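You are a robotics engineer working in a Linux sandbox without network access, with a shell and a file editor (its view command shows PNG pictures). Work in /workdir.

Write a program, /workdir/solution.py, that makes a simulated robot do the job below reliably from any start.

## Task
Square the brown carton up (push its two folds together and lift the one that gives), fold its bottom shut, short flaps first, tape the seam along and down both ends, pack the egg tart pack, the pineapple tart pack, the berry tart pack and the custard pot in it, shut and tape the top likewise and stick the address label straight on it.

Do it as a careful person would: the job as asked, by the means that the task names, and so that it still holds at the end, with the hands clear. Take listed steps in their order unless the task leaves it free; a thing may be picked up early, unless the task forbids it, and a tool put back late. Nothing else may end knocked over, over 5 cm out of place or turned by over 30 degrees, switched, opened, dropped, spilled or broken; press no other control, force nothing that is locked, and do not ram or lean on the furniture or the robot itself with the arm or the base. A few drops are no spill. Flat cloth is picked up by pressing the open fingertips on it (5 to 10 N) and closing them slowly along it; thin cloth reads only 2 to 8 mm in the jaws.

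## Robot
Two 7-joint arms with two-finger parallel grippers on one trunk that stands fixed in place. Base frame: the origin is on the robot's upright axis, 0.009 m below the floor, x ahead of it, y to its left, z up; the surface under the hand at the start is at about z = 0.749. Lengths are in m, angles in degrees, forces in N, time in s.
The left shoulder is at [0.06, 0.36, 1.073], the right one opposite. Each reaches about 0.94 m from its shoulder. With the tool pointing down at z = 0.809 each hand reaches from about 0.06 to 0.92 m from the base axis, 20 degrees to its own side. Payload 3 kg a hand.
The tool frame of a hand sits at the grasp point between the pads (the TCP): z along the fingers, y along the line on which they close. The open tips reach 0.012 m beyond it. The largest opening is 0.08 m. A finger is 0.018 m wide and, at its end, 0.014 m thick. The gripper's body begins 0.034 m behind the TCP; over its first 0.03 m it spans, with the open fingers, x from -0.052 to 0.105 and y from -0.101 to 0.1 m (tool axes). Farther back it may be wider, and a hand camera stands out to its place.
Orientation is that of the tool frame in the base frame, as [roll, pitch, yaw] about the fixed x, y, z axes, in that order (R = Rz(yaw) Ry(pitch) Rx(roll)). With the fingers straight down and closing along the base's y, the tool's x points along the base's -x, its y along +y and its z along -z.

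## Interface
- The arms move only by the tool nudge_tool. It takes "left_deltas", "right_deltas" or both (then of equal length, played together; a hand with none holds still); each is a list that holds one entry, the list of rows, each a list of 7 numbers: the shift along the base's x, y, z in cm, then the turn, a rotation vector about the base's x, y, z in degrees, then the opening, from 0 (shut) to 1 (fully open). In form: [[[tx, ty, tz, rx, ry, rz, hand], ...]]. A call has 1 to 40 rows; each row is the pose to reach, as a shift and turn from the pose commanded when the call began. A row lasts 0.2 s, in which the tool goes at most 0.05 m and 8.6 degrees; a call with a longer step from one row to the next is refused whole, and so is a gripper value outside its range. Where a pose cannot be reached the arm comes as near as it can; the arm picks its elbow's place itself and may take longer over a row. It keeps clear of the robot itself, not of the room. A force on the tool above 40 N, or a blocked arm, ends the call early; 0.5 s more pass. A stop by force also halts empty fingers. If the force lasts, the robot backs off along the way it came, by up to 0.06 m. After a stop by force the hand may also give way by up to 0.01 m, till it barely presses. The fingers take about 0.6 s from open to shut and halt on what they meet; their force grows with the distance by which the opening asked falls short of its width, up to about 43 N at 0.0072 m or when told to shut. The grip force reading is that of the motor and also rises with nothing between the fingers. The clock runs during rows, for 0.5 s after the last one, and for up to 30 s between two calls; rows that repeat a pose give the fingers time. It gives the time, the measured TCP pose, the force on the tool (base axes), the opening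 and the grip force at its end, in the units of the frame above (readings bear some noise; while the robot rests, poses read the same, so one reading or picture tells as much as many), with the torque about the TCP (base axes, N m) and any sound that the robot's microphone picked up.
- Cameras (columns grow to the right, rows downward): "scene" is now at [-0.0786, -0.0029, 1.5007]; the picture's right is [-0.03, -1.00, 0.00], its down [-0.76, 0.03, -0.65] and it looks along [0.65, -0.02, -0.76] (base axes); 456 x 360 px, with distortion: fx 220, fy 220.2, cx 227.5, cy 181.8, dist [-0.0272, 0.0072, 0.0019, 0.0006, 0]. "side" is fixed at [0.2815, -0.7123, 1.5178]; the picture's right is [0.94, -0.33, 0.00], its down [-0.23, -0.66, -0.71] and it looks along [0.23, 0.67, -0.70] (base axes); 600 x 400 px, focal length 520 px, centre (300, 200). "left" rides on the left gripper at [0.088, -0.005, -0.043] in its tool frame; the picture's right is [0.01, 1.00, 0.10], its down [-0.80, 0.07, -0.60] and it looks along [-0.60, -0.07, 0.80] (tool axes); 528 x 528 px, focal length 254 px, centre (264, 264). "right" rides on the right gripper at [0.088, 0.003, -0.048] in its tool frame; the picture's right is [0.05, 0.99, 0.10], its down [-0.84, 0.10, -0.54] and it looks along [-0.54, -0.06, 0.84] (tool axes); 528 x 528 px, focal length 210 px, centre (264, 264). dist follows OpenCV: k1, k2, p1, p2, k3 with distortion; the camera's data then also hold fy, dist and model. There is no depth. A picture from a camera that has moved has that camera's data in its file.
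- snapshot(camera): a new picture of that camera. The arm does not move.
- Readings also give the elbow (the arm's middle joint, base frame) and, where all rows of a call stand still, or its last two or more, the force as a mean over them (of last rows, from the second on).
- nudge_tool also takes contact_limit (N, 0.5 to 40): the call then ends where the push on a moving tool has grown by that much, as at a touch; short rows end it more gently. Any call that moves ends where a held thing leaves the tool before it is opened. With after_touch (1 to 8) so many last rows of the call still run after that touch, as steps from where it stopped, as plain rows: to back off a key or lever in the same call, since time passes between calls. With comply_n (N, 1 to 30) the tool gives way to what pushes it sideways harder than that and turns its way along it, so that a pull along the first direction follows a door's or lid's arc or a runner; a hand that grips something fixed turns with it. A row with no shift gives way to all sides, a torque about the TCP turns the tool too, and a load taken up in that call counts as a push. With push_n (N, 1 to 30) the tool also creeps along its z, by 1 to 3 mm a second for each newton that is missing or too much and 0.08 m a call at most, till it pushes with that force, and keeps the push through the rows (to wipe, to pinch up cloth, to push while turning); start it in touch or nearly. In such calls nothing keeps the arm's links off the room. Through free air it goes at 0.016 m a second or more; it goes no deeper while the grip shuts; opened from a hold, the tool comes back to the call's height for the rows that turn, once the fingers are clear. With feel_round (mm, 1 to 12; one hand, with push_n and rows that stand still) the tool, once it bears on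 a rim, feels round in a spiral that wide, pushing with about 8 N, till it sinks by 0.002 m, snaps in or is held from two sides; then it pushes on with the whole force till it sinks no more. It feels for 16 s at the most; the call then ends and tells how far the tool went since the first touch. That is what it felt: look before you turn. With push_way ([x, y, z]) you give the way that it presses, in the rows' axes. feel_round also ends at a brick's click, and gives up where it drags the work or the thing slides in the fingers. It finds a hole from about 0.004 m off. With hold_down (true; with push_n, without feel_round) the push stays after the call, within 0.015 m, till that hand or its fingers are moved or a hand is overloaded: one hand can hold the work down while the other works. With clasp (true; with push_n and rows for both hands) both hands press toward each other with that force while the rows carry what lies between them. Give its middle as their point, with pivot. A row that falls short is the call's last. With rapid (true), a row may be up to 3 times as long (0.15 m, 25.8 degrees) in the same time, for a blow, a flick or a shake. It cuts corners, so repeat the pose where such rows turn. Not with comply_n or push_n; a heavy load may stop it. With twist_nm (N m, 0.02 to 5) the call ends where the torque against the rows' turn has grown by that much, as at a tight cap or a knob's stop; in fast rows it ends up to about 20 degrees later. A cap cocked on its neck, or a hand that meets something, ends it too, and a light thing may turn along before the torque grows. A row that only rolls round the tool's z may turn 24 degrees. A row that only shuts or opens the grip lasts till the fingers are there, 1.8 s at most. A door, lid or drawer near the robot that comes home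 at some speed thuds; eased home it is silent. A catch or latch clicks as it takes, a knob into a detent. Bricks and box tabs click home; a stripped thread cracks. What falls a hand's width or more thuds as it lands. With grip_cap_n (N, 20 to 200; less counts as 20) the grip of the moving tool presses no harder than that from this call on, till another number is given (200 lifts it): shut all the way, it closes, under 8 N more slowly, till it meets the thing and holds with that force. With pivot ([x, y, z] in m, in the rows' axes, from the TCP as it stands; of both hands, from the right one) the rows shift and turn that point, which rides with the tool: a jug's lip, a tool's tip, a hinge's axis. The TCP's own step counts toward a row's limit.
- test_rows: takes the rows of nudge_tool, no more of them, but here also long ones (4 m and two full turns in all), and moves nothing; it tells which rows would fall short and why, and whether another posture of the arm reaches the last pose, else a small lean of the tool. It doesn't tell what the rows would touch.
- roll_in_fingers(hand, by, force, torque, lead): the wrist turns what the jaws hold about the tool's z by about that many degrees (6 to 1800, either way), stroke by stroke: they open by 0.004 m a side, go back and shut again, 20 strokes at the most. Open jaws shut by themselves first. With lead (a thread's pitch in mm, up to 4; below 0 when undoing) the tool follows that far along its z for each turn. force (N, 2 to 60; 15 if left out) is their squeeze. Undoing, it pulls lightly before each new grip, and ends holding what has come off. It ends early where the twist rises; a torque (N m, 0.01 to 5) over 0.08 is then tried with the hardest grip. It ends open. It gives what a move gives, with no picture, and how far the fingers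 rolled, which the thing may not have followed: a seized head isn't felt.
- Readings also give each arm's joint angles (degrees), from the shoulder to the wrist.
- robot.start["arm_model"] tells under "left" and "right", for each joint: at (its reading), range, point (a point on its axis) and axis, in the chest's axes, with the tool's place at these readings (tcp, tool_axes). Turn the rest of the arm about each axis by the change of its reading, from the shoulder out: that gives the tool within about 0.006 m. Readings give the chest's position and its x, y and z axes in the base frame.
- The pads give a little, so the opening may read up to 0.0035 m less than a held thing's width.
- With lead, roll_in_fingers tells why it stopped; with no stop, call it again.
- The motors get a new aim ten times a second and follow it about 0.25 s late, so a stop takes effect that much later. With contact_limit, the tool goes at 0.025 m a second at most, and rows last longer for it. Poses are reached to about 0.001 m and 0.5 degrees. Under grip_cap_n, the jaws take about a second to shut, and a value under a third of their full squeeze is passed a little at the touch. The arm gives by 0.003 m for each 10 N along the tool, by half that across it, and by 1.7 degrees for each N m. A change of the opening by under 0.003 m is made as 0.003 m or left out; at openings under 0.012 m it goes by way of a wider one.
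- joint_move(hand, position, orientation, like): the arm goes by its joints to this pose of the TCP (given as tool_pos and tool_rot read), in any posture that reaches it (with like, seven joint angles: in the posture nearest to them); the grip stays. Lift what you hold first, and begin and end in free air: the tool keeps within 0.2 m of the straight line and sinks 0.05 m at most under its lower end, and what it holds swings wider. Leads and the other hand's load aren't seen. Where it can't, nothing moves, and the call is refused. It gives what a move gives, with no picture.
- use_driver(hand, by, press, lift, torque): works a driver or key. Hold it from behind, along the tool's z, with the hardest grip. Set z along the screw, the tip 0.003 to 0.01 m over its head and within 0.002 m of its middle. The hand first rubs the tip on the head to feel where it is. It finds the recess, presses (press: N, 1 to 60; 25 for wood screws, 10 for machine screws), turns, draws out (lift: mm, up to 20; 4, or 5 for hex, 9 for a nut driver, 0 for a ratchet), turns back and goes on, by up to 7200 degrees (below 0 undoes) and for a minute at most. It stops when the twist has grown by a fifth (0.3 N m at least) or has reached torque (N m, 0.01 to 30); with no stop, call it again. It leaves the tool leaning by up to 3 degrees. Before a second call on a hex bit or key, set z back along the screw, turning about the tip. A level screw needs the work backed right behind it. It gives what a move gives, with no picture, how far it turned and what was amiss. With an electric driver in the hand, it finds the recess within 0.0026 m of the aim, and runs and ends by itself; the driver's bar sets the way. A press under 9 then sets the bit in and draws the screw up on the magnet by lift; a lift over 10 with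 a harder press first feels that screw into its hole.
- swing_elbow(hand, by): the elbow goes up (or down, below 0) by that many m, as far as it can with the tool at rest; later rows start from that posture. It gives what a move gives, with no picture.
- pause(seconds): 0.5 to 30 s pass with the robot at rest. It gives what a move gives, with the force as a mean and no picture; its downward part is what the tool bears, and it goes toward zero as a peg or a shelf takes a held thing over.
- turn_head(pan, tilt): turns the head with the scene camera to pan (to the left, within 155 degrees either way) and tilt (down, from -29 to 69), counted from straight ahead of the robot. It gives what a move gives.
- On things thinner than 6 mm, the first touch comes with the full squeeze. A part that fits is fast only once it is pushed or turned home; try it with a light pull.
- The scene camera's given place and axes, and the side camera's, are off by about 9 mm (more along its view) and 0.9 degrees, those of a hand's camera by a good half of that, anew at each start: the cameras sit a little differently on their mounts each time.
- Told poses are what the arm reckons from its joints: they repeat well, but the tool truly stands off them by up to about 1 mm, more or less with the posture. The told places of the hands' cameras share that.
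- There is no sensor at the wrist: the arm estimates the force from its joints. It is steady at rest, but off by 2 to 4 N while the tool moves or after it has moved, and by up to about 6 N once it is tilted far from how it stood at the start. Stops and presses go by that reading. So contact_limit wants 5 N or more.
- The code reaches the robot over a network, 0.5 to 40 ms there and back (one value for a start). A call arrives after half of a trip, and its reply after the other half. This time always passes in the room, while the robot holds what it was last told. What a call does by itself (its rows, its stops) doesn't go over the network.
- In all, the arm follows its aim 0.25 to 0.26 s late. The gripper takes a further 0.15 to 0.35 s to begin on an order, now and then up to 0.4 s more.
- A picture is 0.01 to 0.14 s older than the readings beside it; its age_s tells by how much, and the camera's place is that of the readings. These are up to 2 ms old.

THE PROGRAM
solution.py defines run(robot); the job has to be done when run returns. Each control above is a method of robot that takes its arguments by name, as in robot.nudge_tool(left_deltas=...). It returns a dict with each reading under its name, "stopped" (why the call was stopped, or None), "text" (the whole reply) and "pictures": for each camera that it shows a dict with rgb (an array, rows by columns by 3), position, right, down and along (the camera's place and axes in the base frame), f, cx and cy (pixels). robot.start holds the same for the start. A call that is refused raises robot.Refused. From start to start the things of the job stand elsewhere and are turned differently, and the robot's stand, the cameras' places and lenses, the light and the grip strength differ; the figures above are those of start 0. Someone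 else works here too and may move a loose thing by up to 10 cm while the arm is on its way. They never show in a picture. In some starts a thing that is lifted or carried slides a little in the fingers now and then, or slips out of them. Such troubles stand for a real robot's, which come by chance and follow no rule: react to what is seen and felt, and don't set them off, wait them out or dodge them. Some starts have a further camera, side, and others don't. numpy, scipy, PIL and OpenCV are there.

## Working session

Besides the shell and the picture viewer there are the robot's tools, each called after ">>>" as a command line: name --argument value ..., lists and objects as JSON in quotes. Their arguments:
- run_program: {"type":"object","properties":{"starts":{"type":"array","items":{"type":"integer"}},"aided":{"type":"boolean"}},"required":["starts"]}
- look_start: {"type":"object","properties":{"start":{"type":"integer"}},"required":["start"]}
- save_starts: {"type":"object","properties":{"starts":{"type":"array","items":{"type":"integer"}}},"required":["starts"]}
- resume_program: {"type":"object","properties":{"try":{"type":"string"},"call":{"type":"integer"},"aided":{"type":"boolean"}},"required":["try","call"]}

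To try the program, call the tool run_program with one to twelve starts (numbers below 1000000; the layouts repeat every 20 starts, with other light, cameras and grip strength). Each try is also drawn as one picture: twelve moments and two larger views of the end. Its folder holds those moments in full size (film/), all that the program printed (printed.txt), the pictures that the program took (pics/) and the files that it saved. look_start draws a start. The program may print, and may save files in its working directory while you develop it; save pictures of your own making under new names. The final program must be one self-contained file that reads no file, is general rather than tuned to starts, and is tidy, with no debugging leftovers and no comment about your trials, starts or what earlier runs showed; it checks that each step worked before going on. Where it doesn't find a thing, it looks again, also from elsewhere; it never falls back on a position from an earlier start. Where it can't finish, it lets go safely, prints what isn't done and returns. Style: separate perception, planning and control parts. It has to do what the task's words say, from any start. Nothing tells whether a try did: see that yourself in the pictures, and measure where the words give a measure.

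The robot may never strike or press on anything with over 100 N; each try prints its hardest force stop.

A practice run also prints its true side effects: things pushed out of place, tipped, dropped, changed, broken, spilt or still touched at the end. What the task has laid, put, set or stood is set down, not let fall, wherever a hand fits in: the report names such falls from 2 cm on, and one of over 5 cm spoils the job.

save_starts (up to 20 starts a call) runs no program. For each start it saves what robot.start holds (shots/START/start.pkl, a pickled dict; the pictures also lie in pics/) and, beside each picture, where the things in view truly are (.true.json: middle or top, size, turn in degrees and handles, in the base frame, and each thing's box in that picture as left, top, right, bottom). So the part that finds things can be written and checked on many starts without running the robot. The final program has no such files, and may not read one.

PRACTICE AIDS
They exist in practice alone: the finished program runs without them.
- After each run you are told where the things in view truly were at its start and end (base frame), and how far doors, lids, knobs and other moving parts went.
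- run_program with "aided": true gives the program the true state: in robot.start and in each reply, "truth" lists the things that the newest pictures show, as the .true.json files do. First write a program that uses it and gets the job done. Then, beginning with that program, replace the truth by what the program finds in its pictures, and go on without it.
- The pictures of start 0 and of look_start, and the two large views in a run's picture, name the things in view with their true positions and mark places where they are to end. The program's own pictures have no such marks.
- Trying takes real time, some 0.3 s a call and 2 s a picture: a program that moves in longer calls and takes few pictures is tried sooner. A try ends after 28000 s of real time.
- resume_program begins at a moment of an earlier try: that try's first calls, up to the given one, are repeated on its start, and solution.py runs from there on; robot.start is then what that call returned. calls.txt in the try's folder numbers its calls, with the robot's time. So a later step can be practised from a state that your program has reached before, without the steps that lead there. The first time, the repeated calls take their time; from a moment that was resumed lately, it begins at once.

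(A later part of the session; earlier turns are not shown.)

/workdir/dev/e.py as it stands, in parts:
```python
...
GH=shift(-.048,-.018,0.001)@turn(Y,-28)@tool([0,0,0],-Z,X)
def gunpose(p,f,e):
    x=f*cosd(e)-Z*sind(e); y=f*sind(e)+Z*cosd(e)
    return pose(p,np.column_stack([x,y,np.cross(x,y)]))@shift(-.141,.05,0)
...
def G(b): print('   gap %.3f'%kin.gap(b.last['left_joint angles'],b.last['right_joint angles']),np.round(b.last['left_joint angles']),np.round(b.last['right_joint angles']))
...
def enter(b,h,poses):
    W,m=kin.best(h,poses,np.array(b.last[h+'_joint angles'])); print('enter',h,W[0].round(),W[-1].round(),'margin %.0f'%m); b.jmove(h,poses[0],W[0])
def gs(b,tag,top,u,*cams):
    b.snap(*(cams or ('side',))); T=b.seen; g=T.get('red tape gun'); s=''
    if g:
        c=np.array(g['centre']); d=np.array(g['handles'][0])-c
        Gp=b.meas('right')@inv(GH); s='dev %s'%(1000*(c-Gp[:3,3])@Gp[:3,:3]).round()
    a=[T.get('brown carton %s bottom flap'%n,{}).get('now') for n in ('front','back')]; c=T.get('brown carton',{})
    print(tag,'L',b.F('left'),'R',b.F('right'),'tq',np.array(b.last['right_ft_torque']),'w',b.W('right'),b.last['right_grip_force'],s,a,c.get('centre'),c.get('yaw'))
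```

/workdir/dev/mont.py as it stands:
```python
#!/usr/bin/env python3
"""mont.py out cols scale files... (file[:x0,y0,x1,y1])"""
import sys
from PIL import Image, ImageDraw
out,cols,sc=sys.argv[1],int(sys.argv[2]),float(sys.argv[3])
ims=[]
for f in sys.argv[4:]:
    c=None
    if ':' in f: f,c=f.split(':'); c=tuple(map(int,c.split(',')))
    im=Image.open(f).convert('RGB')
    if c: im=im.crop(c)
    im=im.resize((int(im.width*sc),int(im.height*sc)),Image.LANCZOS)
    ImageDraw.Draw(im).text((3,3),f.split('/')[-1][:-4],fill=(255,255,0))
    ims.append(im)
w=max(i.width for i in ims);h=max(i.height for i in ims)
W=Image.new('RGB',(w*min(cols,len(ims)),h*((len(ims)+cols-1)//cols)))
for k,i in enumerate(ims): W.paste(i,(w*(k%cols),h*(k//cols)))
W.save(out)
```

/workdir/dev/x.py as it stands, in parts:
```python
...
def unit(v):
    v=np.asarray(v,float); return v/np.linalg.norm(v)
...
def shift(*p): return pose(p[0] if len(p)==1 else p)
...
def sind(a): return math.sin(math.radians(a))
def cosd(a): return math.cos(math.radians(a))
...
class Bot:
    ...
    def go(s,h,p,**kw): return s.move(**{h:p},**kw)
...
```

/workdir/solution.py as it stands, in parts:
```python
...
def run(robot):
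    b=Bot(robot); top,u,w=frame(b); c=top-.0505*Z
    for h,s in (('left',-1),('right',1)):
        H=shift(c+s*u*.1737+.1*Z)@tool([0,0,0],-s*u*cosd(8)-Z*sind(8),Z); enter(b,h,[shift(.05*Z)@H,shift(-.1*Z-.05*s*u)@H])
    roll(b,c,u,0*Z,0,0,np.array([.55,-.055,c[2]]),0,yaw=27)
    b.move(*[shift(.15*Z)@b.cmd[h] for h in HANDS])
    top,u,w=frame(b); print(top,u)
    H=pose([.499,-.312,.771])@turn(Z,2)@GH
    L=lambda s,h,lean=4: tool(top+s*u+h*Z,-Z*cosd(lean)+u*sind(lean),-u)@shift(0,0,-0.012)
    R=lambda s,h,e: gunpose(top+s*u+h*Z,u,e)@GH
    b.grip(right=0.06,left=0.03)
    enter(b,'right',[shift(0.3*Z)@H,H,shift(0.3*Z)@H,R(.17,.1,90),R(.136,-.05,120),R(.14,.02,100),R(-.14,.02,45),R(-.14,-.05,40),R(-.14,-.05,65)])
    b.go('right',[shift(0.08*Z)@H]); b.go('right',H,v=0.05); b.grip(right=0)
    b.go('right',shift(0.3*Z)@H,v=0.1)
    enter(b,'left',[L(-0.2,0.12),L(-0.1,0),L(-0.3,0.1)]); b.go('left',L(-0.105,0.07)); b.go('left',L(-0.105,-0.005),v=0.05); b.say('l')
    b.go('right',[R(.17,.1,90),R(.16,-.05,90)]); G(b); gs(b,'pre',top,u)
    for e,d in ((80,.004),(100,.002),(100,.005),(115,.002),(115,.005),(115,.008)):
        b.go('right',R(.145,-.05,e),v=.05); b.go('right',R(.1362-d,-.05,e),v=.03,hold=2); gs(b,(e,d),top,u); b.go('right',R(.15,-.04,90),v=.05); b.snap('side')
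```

View /workdir/v/a.png

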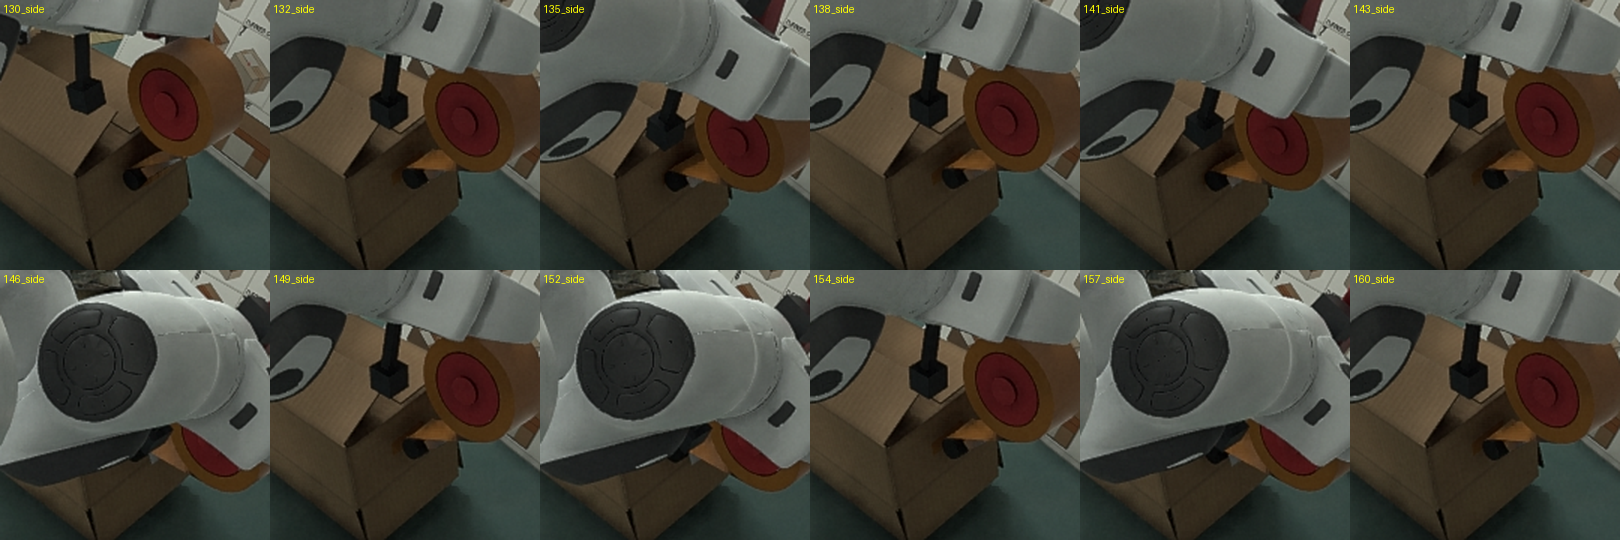

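```bash
cd /workdir && dev/show | head -12; d=$(dev/last); python3 dev/mont.py v/a.png 3 0.9 $(ls $d/pics/*side.png | head -6)
```

```text
enter left [-87. 13. 90. 145. 78. 72. 37.] [-47. 42. 56. 139. 75. 50. 20.] margin 55
enter right [ 79. -30. -80. 151. 69. 59. 40.] [ 120. -45. -118. 144. 73. 46. 19.] margin 43
pre t 129.8 FL [-1.2 -0.5 0.3] FR [ 0.6 -3.3 4.5] kbf=53.1 fbf=53.1 lbf=87.9 lw=89.6 rbf=87.7 ([0.387, -0.016, 0.873], -92.0, 90)
-0.002 4.1375102674629165
-0.004 8.123917873732859
-0.006 12.391646694744194
rolled t 135.6 FL [-5.1 7.7 1. ] FR [ 7.3 -14.9 3. ] kbf=52.6 fbf=52.9 lbf=87.9 lw=89.6 rbf=87.7 ([0.477, -0.09, 0.934], -65.0, 90)
down t 137.6 FL [-5.9 8.3 14.3] FR [ 7.7 -18.2 15.4] fbf=52.6 ftf=4.3 lbf=88.1 lw=88.9 rbf=88.1 ([0.477, -0.09, 0.869], -64.0, 78)
free t 140.4 FL [-1.5 -3.5 0.2] FR [ 1.5 -1.6 3.7] kbf=52.5 fbf=52.6 lbf=88 lw=89 rbf=88 ([0.477, -0.089, 0.87], -64.0, 78)
[ 0.5505 -0.055 0.9385] [ 0.4307 -0.9025 0. ]
enter right [ 78. -92. -58. 158. -84. 87. -125.] [ 156. -60. -83. 130. -128. 86. 76.] margin -17
enter left [-39. -34. 61. 134. 36. 66. -62.] [-28. -40. 45. 149. 35. 64. -71.] margin 55
```

View /workdir/v/a.png

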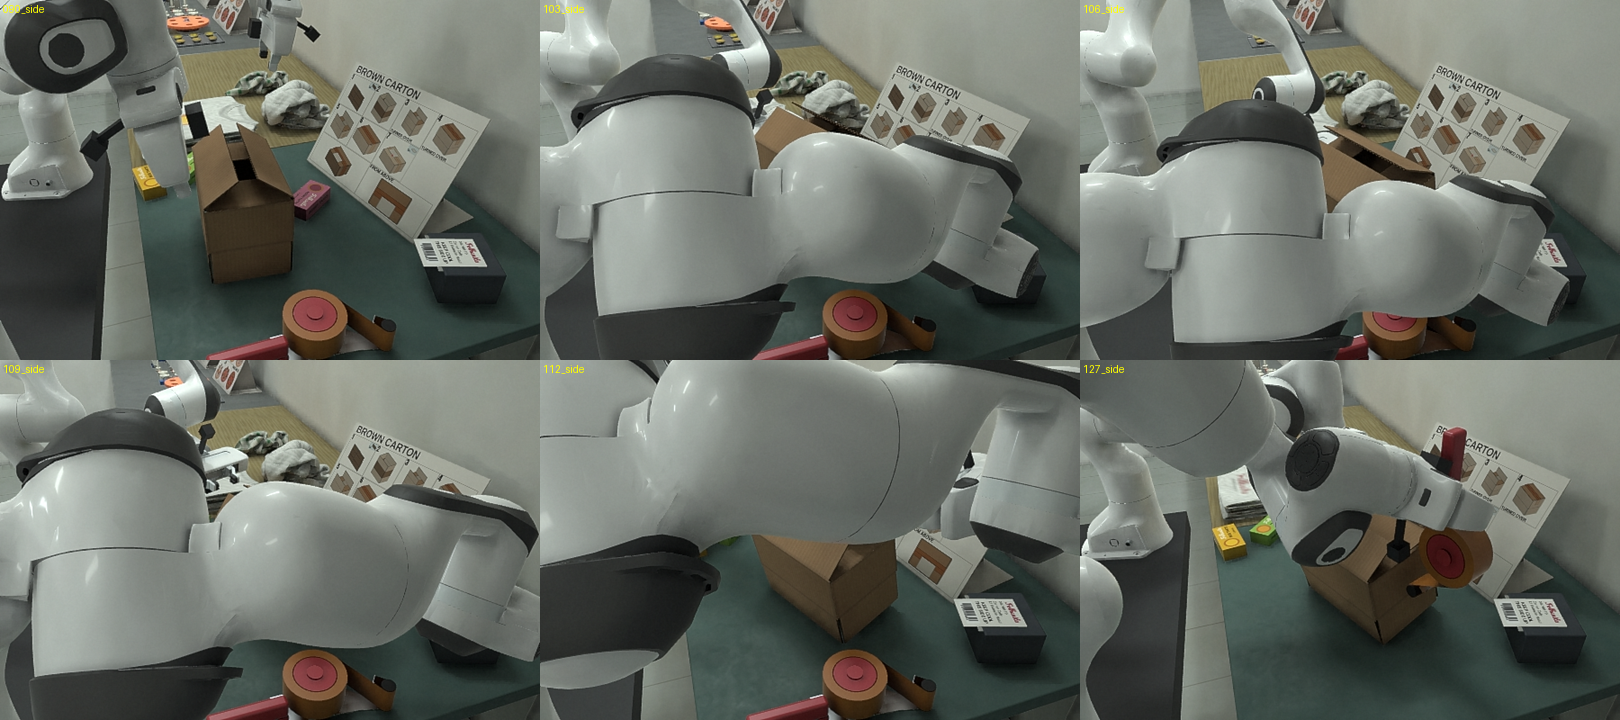

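```bash
cd /workdir && python3 - <<'EOF'
s=open('solution.py').read()
s=s.replace("[.55,-.055,c[2]]","[.535,-.075,c[2]]")
s=s.replace(",shift(0.3*Z)@H,R(.17,.1,90),R(.136,-.05,120),R(.14,.02,100),R(-.14,.02,45),R(-.14,-.05,40),R(-.14,-.05,65)])",",shift(0.3*Z)@H,R(.17,.1,70)])")
s=s.replace("b.go('right',[R(.17,.1,90),R(.16,-.05,90)])","enter(b,'right',[R(.17,.1,70),R(.136,-.05,115),R(.14,.02,100),R(-.14,.02,45),R(-.14,-.05,40),R(-.14,-.05,65)]); b.go('right',R(.16,-.05,90))")
s=s[:s.index("    for e,d in")]+'''    for p in ((.145,-.05,100),(.131,-.05,100),(.138,-.049,100),(.138,-.03,100),(.138,0,90),(.134,.01,90),(.124,.015,90),(.10,.015,90),(.07,.015,90),(.07,.009,90)):
        b.go('right',R(*p),v=0.03,hold=2); gs(b,p,top,u,'side','right')
    G(b)
'''
open('solution.py','w').write(s)
EOF
d=$(dev/last); python3 dev/mont.py v/b.png 6 3.5 $(ls $d/pics/*side.png | tail -12 | sed -n '2~2p' | sed 's/$/:330,215,400,275/')
```

```text
(no output)
```

View /workdir/v/b.png

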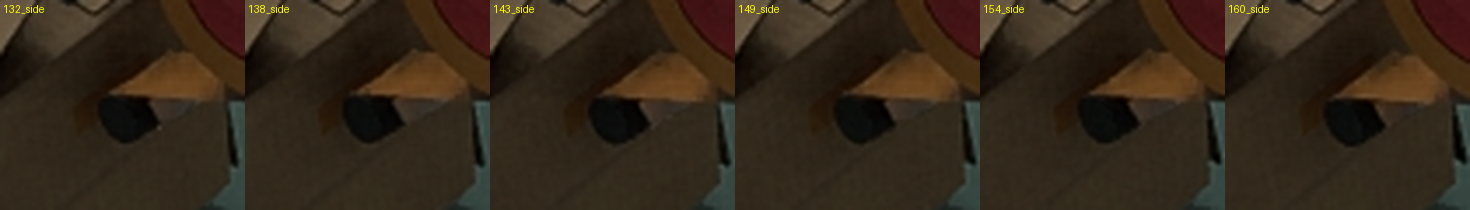

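>>> resume_program --try "025_start4" --call 66 --aided true

```text
start 4: the program ran to its end; ended at 190 s after 63 calls; force stops 0; side effects: order carton back bottom is still touched; order carton front bottom is still touched; tape gun is still touched; picture: runs/034_start4/film.png
truly, at the start (base frame, m): brown carton middle [0.45, 0.073, 0.744], turned -92.0 degrees; egg tart pack middle [0.281, 0.254, 0.759], turned 102.0 degrees; brown carton inside top [0.405, 0.074, 0.825], turned -92.0 degrees; pineapple tart pack middle [0.394, 0.292, 0.759], turned 51.0 degrees; berry tart pack middle [0.653, 0.063, 0.759], turned -141.0 degrees; custard pot middle [0.586, 0.25, 0.77], turned -138.0 degrees; address label middle [0.822, -0.248, 0.817], turned -107.0 degrees; brown carton back wall middle [0.445, -0.087, 0.753], turned to 178.0 degrees (shut 90.0, open 0.0); brown carton back top flap middle [0.536, -0.09, 0.753], turned to 0.0 degrees (shut 90.0, open 0.0); brown carton right wall middle [0.443, -0.127, 0.746], turned to 2.0 degrees (shut 90.0, open 0.0); brown carton back bottom flap middle [0.353, -0.084, 0.753], turned to 0.0 degrees (shut 90.0, open 0.0); brown carton right bottom flap middle [0.356, -0.124, 0.746], turned to -0.0 degrees (shut 90.0, open 0.0); brown carton front top flap middle [0.541, 0.07, 0.744], turned to 0.0 degrees (shut 90.0, open 0.0); brown carton left top flap middle [0.539, 0.11, 0.75], turned to 0.0 degrees (shut 90.0, open 0.0); brown carton left wall middle [0.451, 0.113, 0.75], turned to 2.0 degrees (shut 90.0, open 0.0); folded white t-shirt middle [0.446, 0.533, 0.791], turned -87.0 degrees
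truly, at the end (base frame, m): brown carton middle [0.466, -0.102, 0.873], turned -67.0 degrees; egg tart pack middle [0.281, 0.254, 0.759], turned 102.0 degrees; brown carton inside top [0.541, -0.07, 0.918], turned -67.0 degrees; pineapple tart pack middle [0.394, 0.292, 0.759], turned 51.0 degrees; berry tart pack middle [0.653, 0.063, 0.759], turned -141.0 degrees; custard pot middle [0.586, 0.25, 0.77], turned -138.0 degrees; address label middle [0.822, -0.248, 0.817], turned -107.0 degrees; brown carton left bottom flap middle [0.509, 0.004, 0.918], turned to 92.4 degrees (shut 90.0, open 0.0); brown carton left wall middle [0.493, 0.042, 0.873], turned to 89.6 degrees (shut 90.0, open 0.0); red tape gun middle [0.585, -0.183, 1.078], turned 136.0 degrees; brown carton front bottom flap middle [0.503, -0.086, 0.924], turned to 90.5 degrees (shut 90.0, open 0.0); brown carton back bottom flap middle [0.579, -0.055, 0.924], turned to 90.4 degrees (shut 90.0, open 0.0); brown carton back wall middle [0.616, -0.038, 0.873], turned to 90.4 degrees (shut 90.0, open 0.0); brown carton left top flap middle [0.493, 0.042, 0.786], turned to -0.0 degrees (shut 90.0, open 0.0); brown carton right bottom flap middle [0.573, -0.145, 0.918], turned to 92.4 degrees (shut 90.0, open 0.0); brown carton front top flap middle [0.466, -0.102, 0.782], turned to -0.2 degrees (shut 90.0, open 0.0)
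truly, parts that move: brown carton back wall turns from 90 (shut) to 0 (open) degrees: 178 at the start, 90.4 to 178 on the way, 90.4 at the end; brown carton back top flap turns from 90 (shut) to 0 (open) degrees: 0 at the start, 0 to 3.4 on the way, 3.3 at the end; brown carton right wall turns from 90 (shut) to 0 (open) degrees: 2 at the start, 2 to 89.6 on the way, 89.6 at the end; brown carton back bottom flap turns from 90 (shut) to 0 (open) degrees: 0 at the start, 0 to 90.4 on the way, 90.4 at the end; brown carton right bottom flap turns from 90 (shut) to 0 (open) degrees: -0 at the start, -0 to 92.4 on the way, 92.4 at the end; brown carton front top flap turns from 90 (shut) to 0 (open) degrees: 0 at the start, -0.2 to 1.3 on the way, -0.2 at the end; brown carton left top flap turns from 90 (shut) to 0 (open) degrees: 0 at the start, 0 to 0 on the way, -0 at the end; brown carton left wall turns from 90 (shut) to 0 (open) degrees: 2 at the start, 2 to 89.6 on the way, 89.6 at the end
```

```bash
cd /workdir && dev/show | tail -n +9; d=$(dev/last); python3 dev/mont.py v/a.png 5 2.2 $(ls $d/pics/*side.png | tail -10 | sed 's/$/:270,160,410,300/'); grep -n snapshot $d/calls.txt | tail -21 | head -1
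```

```text
free t 140.8 FL [-0.9 -3.4 1.1] FR [ 1.3 -1.6 3.2] kbf=52.6 fbf=52.9 lbf=87.9 lw=89.3 rbf=87.8 ([0.461, -0.109, 0.873], -65.0, 90)
[ 0.535 -0.075 0.9235] [ 0.4274 -0.9041 0. ]
enter right [ 67. -74. -56. 159. -75. 68. -128.] [ 79. -39. -59. 135. -102. 23. 54.] margin 24
enter left [-35. -33. 62. 136. 36. 63. -59.] [-23. -40. 45. 151. 35. 61. -67.] margin 50
l t 166.4 FL [-5.2 2.8 23.8] FR [ 0.7 -1.1 -3.4] kbf=90.4 fbf=90.4 lbf=91 lw=89.6 rbf=91 ([0.466, -0.102, 0.873], -67.0, 90)
enter right [ 67. -29. -52. 134. -99. 13. 58.] [ 102. 2. -47. 131. -101. 38. 99.] margin 19
 gap 0.155 [-76. -24. 112. 127. 35. 45. -51.] [ 95. -48. -89. 133. -136. 13. 87.]
pre L [-4.1 2.2 22.6] R [ 2.2 -2.1 -1.6] tq [0.3 0.45 0.18] w 0.022 19.6 dev [ 0. -1. 0.] [90.4, 90.4] [0.466, -0.102, 0.873] -67.0
(0.145, -0.05, 100) L [-3.9 2.7 22.2] R [ 2.1 -1.4 -1.5] tq [0.06 0.25 0.32] w 0.022 19.8 dev [ 0. -1. 0.] [90.4, 90.4] [0.466, -0.102, 0.873] -67.0
(0.131, -0.05, 100) L [-4.1 2.9 22.6] R [ 1.3 -4.4 -3.1] tq [-0.45 -0.02 0.14] w 0.022 20.1 dev [ 0. -1. 0.] [90.4, 90.4] [0.466, -0.102, 0.873] -67.0
(0.138, -0.049, 100) L [-3.9 2.8 22.4] R [ 0.2 -0.9 -1.4] tq [0.14 0.35 0.05] w 0.022 20.1 dev [ 0. -2. 0.] [90.4, 90.4] [0.466, -0.102, 0.873] -67.0
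(0.138, -0.03, 100) L [-3.7 2.5 22.3] R [ 0.4 -1.7 -1. ] tq [0.1 0.25 0.15] w 0.022 19.6 dev [ 1. -1. -0.] [90.4, 90.4] [0.466, -0.102, 0.873] -67.0
(0.138, 0, 90) L [-3.9 2.7 22.4] R [ 0.5 -1.8 -2.4] tq [0.2 0.3 0.07] w 0.022 19.4 dev [ 1. -1. -0.] [90.4, 90.4] [0.466, -0.102, 0.873] -67.0
(0.134, 0.01, 90) L [-3.9 2.7 22.3] R [ 2.2 -1.7 -3.3] tq [0.2 0.24 0.18] w 0.022 19.4 dev [ 1. -1. 0.] [90.4, 90.4] [0.466, -0.102, 0.873] -67.0
(0.124, 0.015, 90) L [-3.8 2.5 22.3] R [ 1.5 -1.7 -3.5] tq [0.17 0.22 0.24] w 0.022 19.6 dev [ 0. -2. -0.] [90.4, 90.4] [0.466, -0.102, 0.873] -67.0
 ! {'heard': 'rip'}
(0.1, 0.015, 90) L [-3.9 2.6 22.4] R [ 0.2 -1.3 -2.8] tq [0.14 0.24 0.08] w 0.022 20.1 dev [ 1. -1. 0.] [90.4, 90.4] [0.466, -0.102, 0.873] -67.0
 ! {'heard': 'rip'}
(0.07, 0.015, 90) L [-3.9 2.5 22.2] R [ 3.1 -0.5 -1.4] tq [0.23 0.45 0.09] w 0.022 19.2 dev [ 1. -2. 0.] [90.4, 90.4] [0.466, -0.102, 0.873] -67.0
(0.07, 0.009, 90) L [-3.1 2.3 21.6] R [ 3.4 -1.4 14.9] tq [0.35 0.49 0.02] w 0.022 20.2 dev [ 1. -1. 1.] [90.5, 90.4] [0.466, -0.102, 0.873] -67.0
 gap 0.066 [-76. -24. 112. 127. 35. 45. -51.] [ 89. -37. -73. 136. -123. 14. 90.]
129 190.4 s snapshot
99:99 173.2 s snapshot
```

View /workdir/v/a.png

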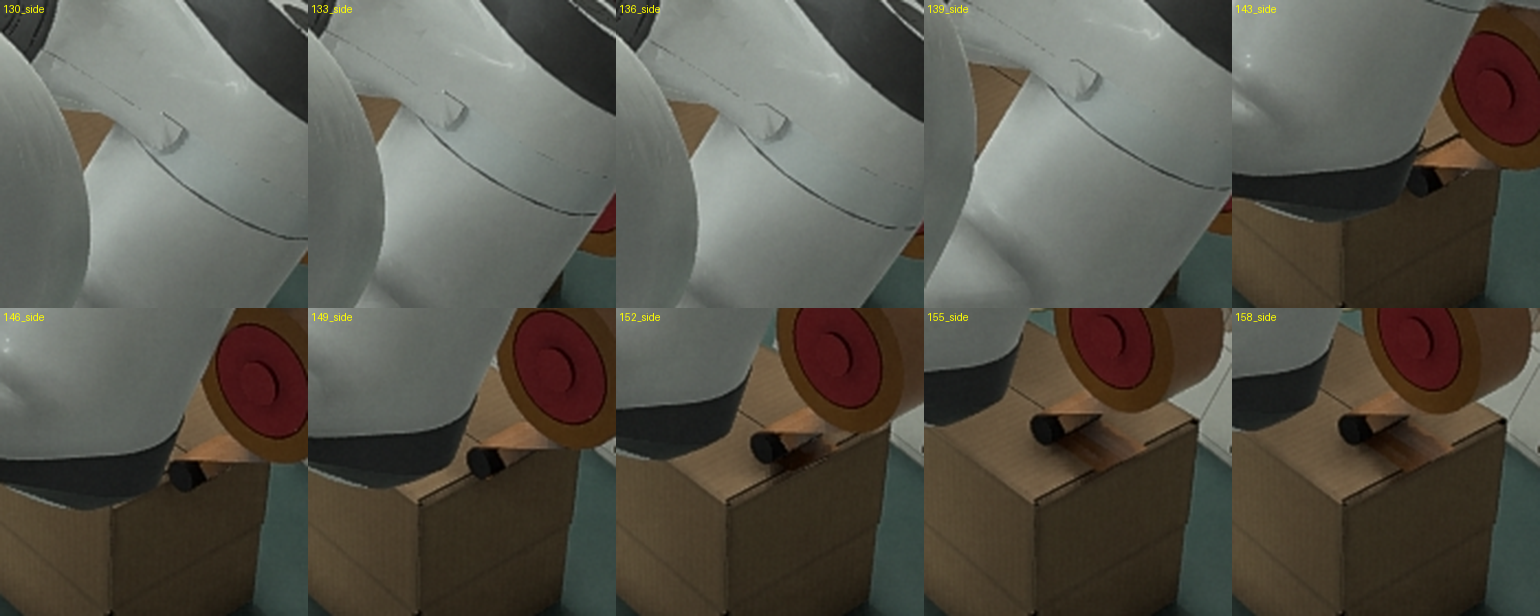

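```bash
cd /workdir && cat > solution.py <<'EOF'
import sys; sys.path.insert(0,'/workdir/dev')
from e import *
def run(robot):
    b=Bot(robot); b.op={'right':0,'left':0.03}
    top=np.array([.541,-.070,.926]); u=unit([cosd(-66.8),sind(-66.8),0]); w=np.cross(Z,u)
    R=lambda s,h,e: gunpose(top+s*u+h*Z,u,e)@GH
    for p in ((.145,-.055,105),(.138,-.055,105),(.136,-.055,105),(.134,-.055,105),(.134,-.045,105),(.134,-.03,105),(.134,-.01,105),(.138,0,90),(.138,0.02,90)):
        b.go('right',R(*p),v=0.03,hold=2); gs(b,p,top,u,'side','right')
    G(b)
EOF
```

```text
(no output)
```

>>> resume_program --try "034_start4" --call 99 --aided true

```text
start 4: the program ran to its end; ended at 189 s after 27 calls; force stops 0; side effects: order carton back bottom is still touched; order carton front bottom is still touched; tape gun is still touched; picture: runs/035_start4/film.png
truly, at the start (base frame, m): brown carton middle [0.45, 0.073, 0.744], turned -92.0 degrees; egg tart pack middle [0.281, 0.254, 0.759], turned 102.0 degrees; brown carton inside top [0.405, 0.074, 0.825], turned -92.0 degrees; pineapple tart pack middle [0.394, 0.292, 0.759], turned 51.0 degrees; berry tart pack middle [0.653, 0.063, 0.759], turned -141.0 degrees; custard pot middle [0.586, 0.25, 0.77], turned -138.0 degrees; address label middle [0.822, -0.248, 0.817], turned -107.0 degrees; brown carton back wall middle [0.445, -0.087, 0.753], turned to 178.0 degrees (shut 90.0, open 0.0); brown carton back top flap middle [0.536, -0.09, 0.753], turned to 0.0 degrees (shut 90.0, open 0.0); brown carton right wall middle [0.443, -0.127, 0.746], turned to 2.0 degrees (shut 90.0, open 0.0); brown carton back bottom flap middle [0.353, -0.084, 0.753], turned to 0.0 degrees (shut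 90.0, open 0.0); brown carton right bottom flap middle [0.356, -0.124, 0.746], turned to -0.0 degrees (shut 90.0, open 0.0); brown carton front top flap middle [0.541, 0.07, 0.744], turned to 0.0 degrees (shut 90.0, open 0.0); brown carton left top flap middle [0.539, 0.11, 0.75], turned to 0.0 degrees (shut 90.0, open 0.0); brown carton left wall middle [0.451, 0.113, 0.75], turned to 2.0 degrees (shut 90.0, open 0.0); folded white t-shirt middle [0.446, 0.533, 0.791], turned -87.0 degrees
truly, at the end (base frame, m): brown carton middle [0.466, -0.102, 0.873], turned -67.0 degrees; egg tart pack middle [0.281, 0.254, 0.759], turned 102.0 degrees; brown carton inside top [0.541, -0.07, 0.918], turned -67.0 degrees; pineapple tart pack middle [0.394, 0.292, 0.759], turned 51.0 degrees; berry tart pack middle [0.653, 0.063, 0.759], turned -141.0 degrees; custard pot middle [0.586, 0.25, 0.77], turned -138.0 degrees; address label middle [0.822, -0.248, 0.817], turned -107.0 degrees; brown carton left bottom flap middle [0.509, 0.004, 0.919], turned to 90.8 degrees (shut 90.0, open 0.0); brown carton left wall middle [0.493, 0.042, 0.873], turned to 89.6 degrees (shut 90.0, open 0.0); red tape gun middle [0.614, -0.24, 1.087], turned -169.0 degrees; brown carton front bottom flap middle [0.503, -0.086, 0.924], turned to 90.3 degrees (shut 90.0, open 0.0); brown carton back bottom flap middle [0.579, -0.055, 0.924], turned to 90.3 degrees (shut 90.0, open 0.0); brown carton back wall middle [0.616, -0.039, 0.873], turned to 90.4 degrees (shut 90.0, open 0.0); brown carton left top flap middle [0.493, 0.041, 0.786], turned to -0.0 degrees (shut 90.0, open 0.0); brown carton right bottom flap middle [0.573, -0.145, 0.92], turned to 90.8 degrees (shut 90.0, open 0.0); brown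 carton front top flap middle [0.465, -0.102, 0.782], turned to -0.1 degrees (shut 90.0, open 0.0)
truly, parts that move: brown carton back wall turns from 90 (shut) to 0 (open) degrees: 178 at the start, 90.4 to 178 on the way, 90.4 at the end; brown carton back top flap turns from 90 (shut) to 0 (open) degrees: 0 at the start, 0 to 3.1 on the way, 3.1 at the end; brown carton right wall turns from 90 (shut) to 0 (open) degrees: 2 at the start, 2 to 89.6 on the way, 89.6 at the end; brown carton back bottom flap turns from 90 (shut) to 0 (open) degrees: 0 at the start, 0 to 90.3 on the way, 90.3 at the end; brown carton right bottom flap turns from 90 (shut) to 0 (open) degrees: -0 at the start, -0 to 90.8 on the way, 90.8 at the end; brown carton front top flap turns from 90 (shut) to 0 (open) degrees: 0 at the start, -0.1 to 1.3 on the way, -0.1 at the end; brown carton left top flap turns from 90 (shut) to 0 (open) degrees: 0 at the start, 0 to 0 on the way, -0 at the end; brown carton left wall turns from 90 (shut) to 0 (open) degrees: 2 at the start, 2 to 89.6 on the way, 89.6 at the end
```

```bash
cd /workdir && dev/show; d=$(dev/last); python3 dev/mont.py v/a.png 4 3 $(ls $d/pics/*side.png | tail -2 | sed 's/$/:270,160,410,300/') runs/033_start4/pics/1{27,32}_side.png:290,160,430,300
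```

```text
(0.145, -0.055, 105) L [-3.3 2.5 23.9] R [ 1.7 -1. -1.7] tq [0.1 0.37 0.15] w 0.022 20.0 dev [ 0. -1. -0.] [90.3, 90.3] [0.466, -0.102, 0.873] -67.0
(0.138, -0.055, 105) L [-3.4 2.5 24. ] R [ 1.8 -2.1 -3.3] tq [0.03 0.23 0.21] w 0.022 20.0 dev [ 1. -1. -0.] [90.3, 90.3] [0.466, -0.102, 0.873] -67.0
(0.136, -0.055, 105) L [-3.4 2.8 24. ] R [ 2.5 -3.3 -2.2] tq [-0.18 0.15 0.17] w 0.022 20.1 dev [ 1. -1. -0.] [90.3, 90.3] [0.466, -0.102, 0.873] -67.0
(0.134, -0.055, 105) L [-3.6 2.6 23.7] R [ 3.7 -5.3 -1.5] tq [-0.39 0.04 0.19] w 0.0221 19.8 dev [ 1. -1. -0.] [90.3, 90.3] [0.466, -0.102, 0.873] -67.0
(0.134, -0.045, 105) L [-3.5 2.7 23.9] R [ 3.2 -4.4 -1.6] tq [-0.42 0.17 0.19] w 0.0221 19.9 dev [ 1. -0. 0.] [90.3, 90.3] [0.466, -0.102, 0.873] -67.0
(0.134, -0.03, 105) L [-3.4 2.9 23.9] R [ 2.2 -5.1 -1.6] tq [-0.35 0.15 0.22] w 0.0222 19.3 dev [ 1. -0. 0.] [90.3, 90.3] [0.466, -0.102, 0.873] -67.0
(0.134, -0.01, 105) L [-3.4 2.8 24. ] R [ 3.3 -4.4 -3.1] tq [-0.43 0.06 0.2 ] w 0.0222 20.2 dev [ 1. 0. -0.] [90.3, 90.3] [0.466, -0.102, 0.873] -67.0
(0.138, 0, 90) L [-2.3 2.2 24.1] R [-0.2 -0.9 -3. ] tq [ 0.04 0.05 -0.03] w 0.022 19.7 dev [ 1. -1. 0.] [90.3, 90.3] [0.466, -0.102, 0.873] -67.0
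(0.138, 0.02, 90) L [-2.4 2.1 24.1] R [ 1.6 0.7 -3.2] tq [-0.05 0.25 -0.07] w 0.022 19.3 dev [ 1. -1. 0.] [90.3, 90.3] [0.466, -0.102, 0.873] -67.0
 gap 0.128 [-76. -24. 112. 127. 35. 45. -51.] [ 86. -34. -77. 132. -119. 7. 84.]
126 188.7 s snapshot
```

View /workdir/v/a.png

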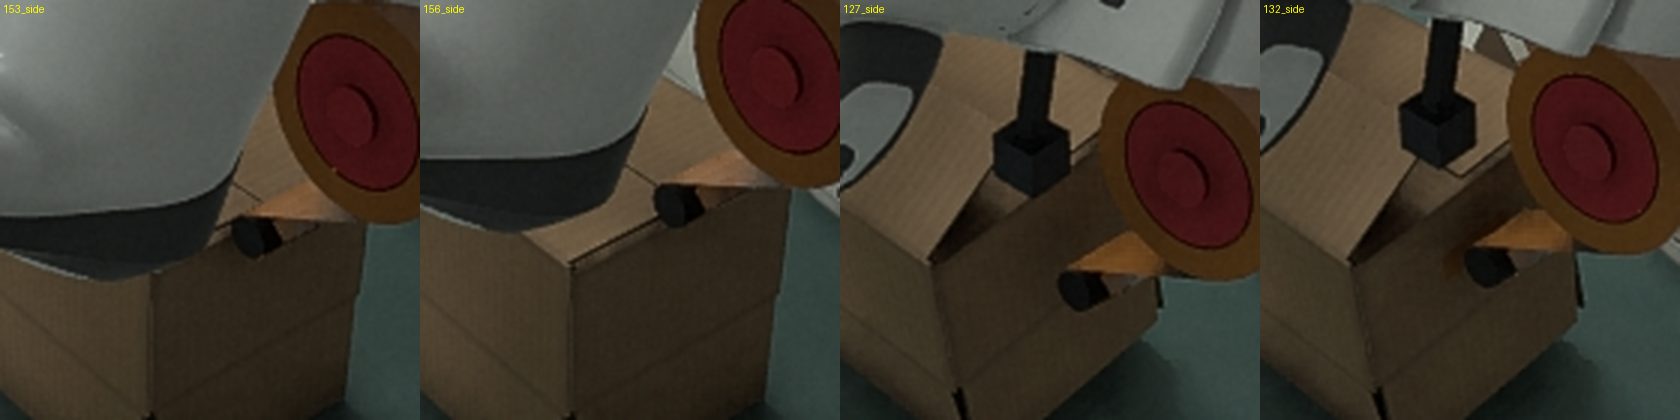

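```bash
cd /workdir && sed -i 's/^    for p in .*/    for p in ((.145,-.052,80),(.1325,-.052,80),(.152,-.042,88),(.152,-.02,88),(.152,.02,88),(.135,.035,88),(.10,.03,88),(.075,.02,88),(.07,.011,88),(.069,.02,88)):/' solution.py
```

```text
(no output)
```

>>> resume_program --try "034_start4" --call 99 --aided true

```text
start 4: the program ran to its end; ended at 193 s after 30 calls; force stops 0; side effects: order carton back bottom is still touched; order carton front bottom is still touched; tape gun is still touched; picture: runs/036_start4/film.png
truly, at the start (base frame, m): brown carton middle [0.45, 0.073, 0.744], turned -92.0 degrees; egg tart pack middle [0.281, 0.254, 0.759], turned 102.0 degrees; brown carton inside top [0.405, 0.074, 0.825], turned -92.0 degrees; pineapple tart pack middle [0.394, 0.292, 0.759], turned 51.0 degrees; berry tart pack middle [0.653, 0.063, 0.759], turned -141.0 degrees; custard pot middle [0.586, 0.25, 0.77], turned -138.0 degrees; address label middle [0.822, -0.248, 0.817], turned -107.0 degrees; brown carton back wall middle [0.445, -0.087, 0.753], turned to 178.0 degrees (shut 90.0, open 0.0); brown carton back top flap middle [0.536, -0.09, 0.753], turned to 0.0 degrees (shut 90.0, open 0.0); brown carton right wall middle [0.443, -0.127, 0.746], turned to 2.0 degrees (shut 90.0, open 0.0); brown carton back bottom flap middle [0.353, -0.084, 0.753], turned to 0.0 degrees (shut 90.0, open 0.0); brown carton right bottom flap middle [0.356, -0.124, 0.746], turned to -0.0 degrees (shut 90.0, open 0.0); brown carton front top flap middle [0.541, 0.07, 0.744], turned to 0.0 degrees (shut 90.0, open 0.0); brown carton left top flap middle [0.539, 0.11, 0.75], turned to 0.0 degrees (shut 90.0, open 0.0); brown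 carton left wall middle [0.451, 0.113, 0.75], turned to 2.0 degrees (shut 90.0, open 0.0); folded white t-shirt middle [0.446, 0.533, 0.791], turned -87.0 degrees
truly, at the end (base frame, m): brown carton middle [0.465, -0.102, 0.873], turned -67.0 degrees; egg tart pack middle [0.281, 0.254, 0.759], turned 102.0 degrees; brown carton inside top [0.541, -0.07, 0.918], turned -67.0 degrees; pineapple tart pack middle [0.394, 0.292, 0.759], turned 51.0 degrees; berry tart pack middle [0.653, 0.063, 0.759], turned -141.0 degrees; custard pot middle [0.586, 0.25, 0.77], turned -138.0 degrees; address label middle [0.822, -0.248, 0.817], turned -107.0 degrees; brown carton left bottom flap middle [0.509, 0.004, 0.919], turned to 90.9 degrees (shut 90.0, open 0.0); brown carton left wall middle [0.493, 0.041, 0.873], turned to 89.6 degrees (shut 90.0, open 0.0); red tape gun middle [0.585, -0.173, 1.089], turned -84.0 degrees; brown carton front bottom flap middle [0.503, -0.086, 0.924], turned to 90.3 degrees (shut 90.0, open 0.0); brown carton back bottom flap middle [0.579, -0.055, 0.924], turned to 90.3 degrees (shut 90.0, open 0.0); brown carton back wall middle [0.616, -0.039, 0.873], turned to 90.4 degrees (shut 90.0, open 0.0); brown carton left top flap middle [0.493, 0.041, 0.786], turned to -0.0 degrees (shut 90.0, open 0.0); brown carton right bottom flap middle [0.573, -0.145, 0.919], turned to 90.9 degrees (shut 90.0, open 0.0); brown carton front top flap middle [0.465, -0.102, 0.782], turned to -0.0 degrees (shut 90.0, open 0.0)
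truly, parts that move: brown carton back wall turns from 90 (shut) to 0 (open) degrees: 178 at the start, 90.4 to 178 on the way, 90.4 at the end; brown carton back top flap turns from 90 (shut) to 0 (open) degrees: 0 at the start, 0 to 0 on the way, 0 at the end; brown carton right wall turns from 90 (shut) to 0 (open) degrees: 2 at the start, 2 to 89.6 on the way, 89.6 at the end; brown carton back bottom flap turns from 90 (shut) to 0 (open) degrees: 0 at the start, 0 to 90.4 on the way, 90.3 at the end; brown carton right bottom flap turns from 90 (shut) to 0 (open) degrees: -0 at the start, -0 to 90.9 on the way, 90.9 at the end; brown carton front top flap turns from 90 (shut) to 0 (open) degrees: 0 at the start, -0.1 to 0 on the way, -0 at the end; brown carton left top flap turns from 90 (shut) to 0 (open) degrees: 0 at the start, 0 to 0 on the way, -0 at the end; brown carton left wall turns from 90 (shut) to 0 (open) degrees: 2 at the start, 2 to 89.6 on the way, 89.6 at the end
```

```bash
cd /workdir && dev/show | cut -c1-120; d=$(dev/last); python3 dev/mont.py v/a.png 5 2.4 $(ls $d/pics/*side.png | tail -10 | sed 's/$/:280,170,400,290/')
```

```text
(0.145, -0.052, 80) L [-3.2 2.5 23.9] R [ 1. -2. -2.] tq [0.3 0.39 0.24] w 0.022 20.3 dev [ 1. -1. 0.] [90.3, 90.3] [0.4
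(0.1325, -0.052, 80) L [-3.3 2.4 24.1] R [ 1.7 -5.5 -0.8] tq [-0.25 0.13 0.2 ] w 0.022 20.0 dev [ 0. -1. -0.] [90.3, 90.
(0.152, -0.042, 88) L [-3.5 2.4 24.1] R [ 0.3 -0.4 -1.5] tq [ 0.2 0.36 -0.03] w 0.022 20.5 dev [ 0. -1. 0.] [90.3, 90.3]
(0.152, -0.02, 88) L [-3.4 2.3 24. ] R [ 0.8 -1.2 -2. ] tq [0.22 0.31 0.03] w 0.022 19.8 dev [ 1. -1. -0.] [90.3, 90.3] 
(0.152, 0.02, 88) L [-3.4 2.2 24. ] R [ 0.7 -1.3 -3.1] tq [0.15 0.32 0.15] w 0.022 20.1 dev [ 0. -1. -0.] [90.3, 90.3] [
(0.135, 0.035, 88) L [-3.4 2.2 24. ] R [-0.3 -0.8 -2.9] tq [ 0.09 0.15 -0.07] w 0.022 20.4 dev [ 1. -1. 0.] [90.3, 90.3]
(0.1, 0.03, 88) L [-3.4 2.2 23.9] R [ 1.4 -1. -2.9] tq [0.03 0.37 0.06] w 0.022 20.2 dev [ 1. -1. 1.] [90.3, 90.3] [0.46
(0.075, 0.02, 88) L [-3.5 2.1 24. ] R [ 1. -2.2 -1.3] tq [0.26 0.39 0.15] w 0.022 20.1 dev [ 1. -1. 0.] [90.3, 90.3] [0.
 ! {'heard': 'rip'}
(0.07, 0.011, 88) L [-3.3 2.2 23.9] R [ 1.5 -1.9 1. ] tq [0.35 0.32 0.35] w 0.022 19.6 dev [ 1. -1. 1.] [90.3, 90.4] [0.
(0.069, 0.02, 88) L [-3.4 2.4 24. ] R [ 2.2 -1.6 -1.8] tq [0.19 0.49 0.12] w 0.022 20.2 dev [ 1. -1. 1.] [90.3, 90.3] [0
 gap 0.055 [-76. -24. 112. 127. 35. 45. -51.] [ 88. -35. -69. 136. -118. 17. 88.]
129 193.2 s snapshot
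```

View /workdir/v/a.png

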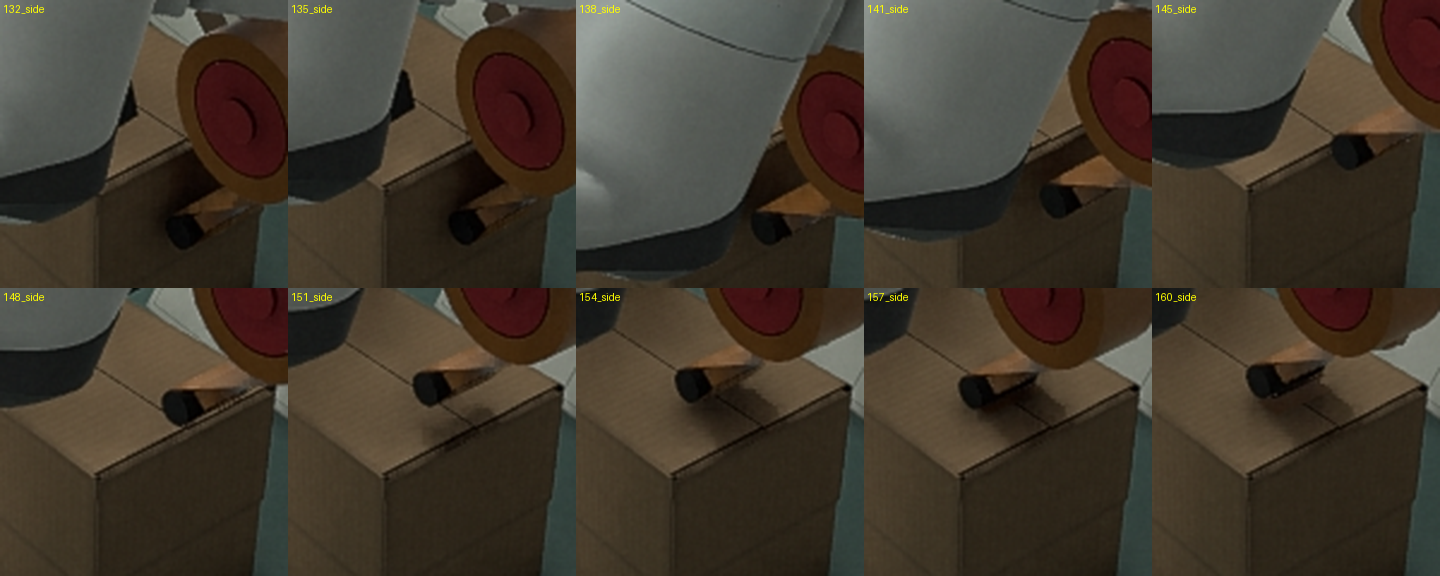

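```bash
cd /workdir && python3 dev/mont.py v/a.png 4 4 runs/033_start4/pics/1{30,32}_side.png:310,170,410,280 runs/036_start4/pics/1{35,41}_side.png:310,180,410,290
```

```text
(no output)
```

View /workdir/v/a.png

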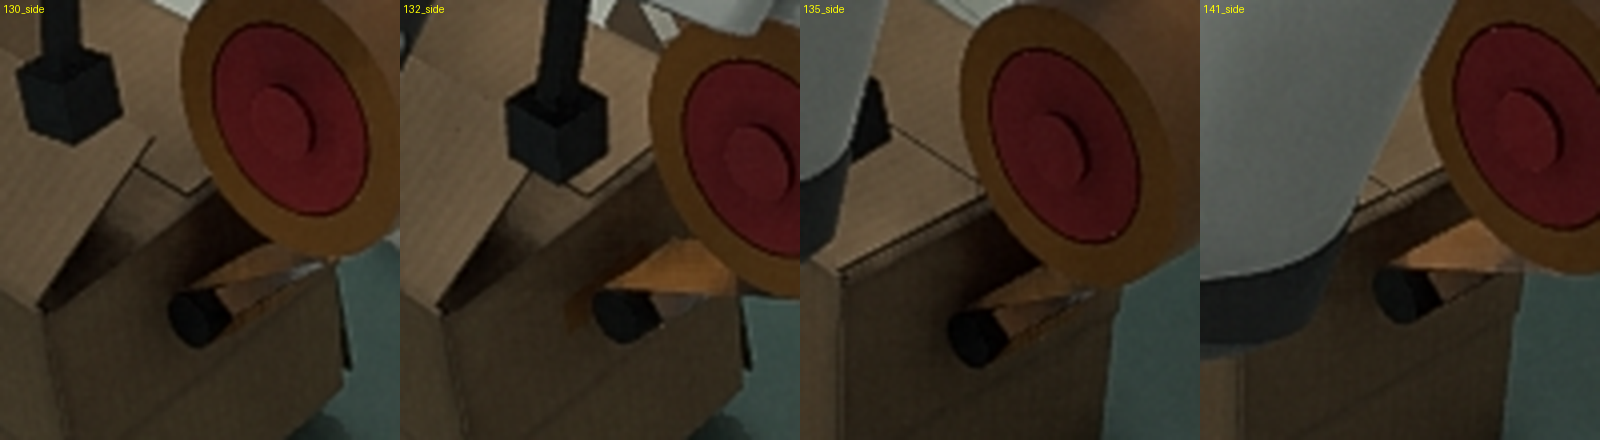

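```bash
cd /workdir && sed -i 's/^    for p in .*/    for p in [(s,-.052,80) for s in (.145,.132,.131,.130,.129,.128,.126,.124)]+[(.145,-.045,80),(.15,-.02,85),(.15,.02,88),(.135,.035,88),(.10,.03,88),(.075,.02,88),(.07,.011,88),(.069,.02,88)]:/; s/gs(b,p,top,u,.side.,.right.)/gs(b,p,top,u)/' solution.py
```

```text
(no output)
```

>>> resume_program --try "034_start4" --call 99 --aided true

```text
start 4: the program ran to its end; ended at 200 s after 32 calls; force stops 0; side effects: order carton back bottom is still touched; order carton front bottom is still touched; tape gun is still touched; picture: runs/037_start4/film.png
truly, at the start (base frame, m): brown carton middle [0.45, 0.073, 0.744], turned -92.0 degrees; egg tart pack middle [0.281, 0.254, 0.759], turned 102.0 degrees; brown carton inside top [0.405, 0.074, 0.825], turned -92.0 degrees; pineapple tart pack middle [0.394, 0.292, 0.759], turned 51.0 degrees; berry tart pack middle [0.653, 0.063, 0.759], turned -141.0 degrees; custard pot middle [0.586, 0.25, 0.77], turned -138.0 degrees; address label middle [0.822, -0.248, 0.817], turned -107.0 degrees; brown carton back wall middle [0.445, -0.087, 0.753], turned to 178.0 degrees (shut 90.0, open 0.0); brown carton back top flap middle [0.536, -0.09, 0.753], turned to 0.0 degrees (shut 90.0, open 0.0); brown carton right wall middle [0.443, -0.127, 0.746], turned to 2.0 degrees (shut 90.0, open 0.0); brown carton back bottom flap middle [0.353, -0.084, 0.753], turned to 0.0 degrees (shut 90.0, open 0.0); brown carton right bottom flap middle [0.356, -0.124, 0.746], turned to -0.0 degrees (shut 90.0, open 0.0); brown carton front top flap middle [0.541, 0.07, 0.744], turned to 0.0 degrees (shut 90.0, open 0.0); brown carton left top flap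 middle [0.539, 0.11, 0.75], turned to 0.0 degrees (shut 90.0, open 0.0); brown carton left wall middle [0.451, 0.113, 0.75], turned to 2.0 degrees (shut 90.0, open 0.0); folded white t-shirt middle [0.446, 0.533, 0.791], turned -87.0 degrees
truly, at the end (base frame, m): brown carton middle [0.465, -0.102, 0.873], turned -67.0 degrees; egg tart pack middle [0.281, 0.254, 0.759], turned 102.0 degrees; brown carton inside top [0.541, -0.07, 0.918], turned -67.0 degrees; pineapple tart pack middle [0.394, 0.292, 0.759], turned 51.0 degrees; berry tart pack middle [0.653, 0.063, 0.759], turned -141.0 degrees; custard pot middle [0.586, 0.25, 0.77], turned -138.0 degrees; address label middle [0.822, -0.248, 0.817], turned -107.0 degrees; brown carton left bottom flap middle [0.509, 0.004, 0.919], turned to 90.9 degrees (shut 90.0, open 0.0); brown carton left wall middle [0.493, 0.041, 0.873], turned to 89.6 degrees (shut 90.0, open 0.0); red tape gun middle [0.585, -0.173, 1.088], turned -85.0 degrees; brown carton front bottom flap middle [0.503, -0.086, 0.924], turned to 90.3 degrees (shut 90.0, open 0.0); brown carton back bottom flap middle [0.579, -0.055, 0.924], turned to 90.4 degrees (shut 90.0, open 0.0); brown carton back wall middle [0.616, -0.039, 0.873], turned to 90.4 degrees (shut 90.0, open 0.0); brown carton left top flap middle [0.493, 0.041, 0.786], turned to -0.0 degrees (shut 90.0, open 0.0); brown carton right bottom flap middle [0.573, -0.145, 0.919], turned to 90.9 degrees (shut 90.0, open 0.0); brown carton front top flap middle [0.465, -0.102, 0.782], turned to 0.0 degrees (shut 90.0, open 0.0)
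truly, parts that move: brown carton back wall turns from 90 (shut) to 0 (open) degrees: 178 at the start, 90.4 to 178 on the way, 90.4 at the end; brown carton back top flap turns from 90 (shut) to 0 (open) degrees: 0 at the start, 0 to 0 on the way, 0 at the end; brown carton right wall turns from 90 (shut) to 0 (open) degrees: 2 at the start, 2 to 89.6 on the way, 89.6 at the end; brown carton back bottom flap turns from 90 (shut) to 0 (open) degrees: 0 at the start, 0 to 90.4 on the way, 90.4 at the end; brown carton right bottom flap turns from 90 (shut) to 0 (open) degrees: -0 at the start, -0 to 90.9 on the way, 90.9 at the end; brown carton front top flap turns from 90 (shut) to 0 (open) degrees: 0 at the start, -0.1 to 0 on the way, 0 at the end; brown carton left top flap turns from 90 (shut) to 0 (open) degrees: 0 at the start, 0 to 0 on the way, -0 at the end; brown carton left wall turns from 90 (shut) to 0 (open) degrees: 2 at the start, 2 to 89.6 on the way, 89.6 at the end
```

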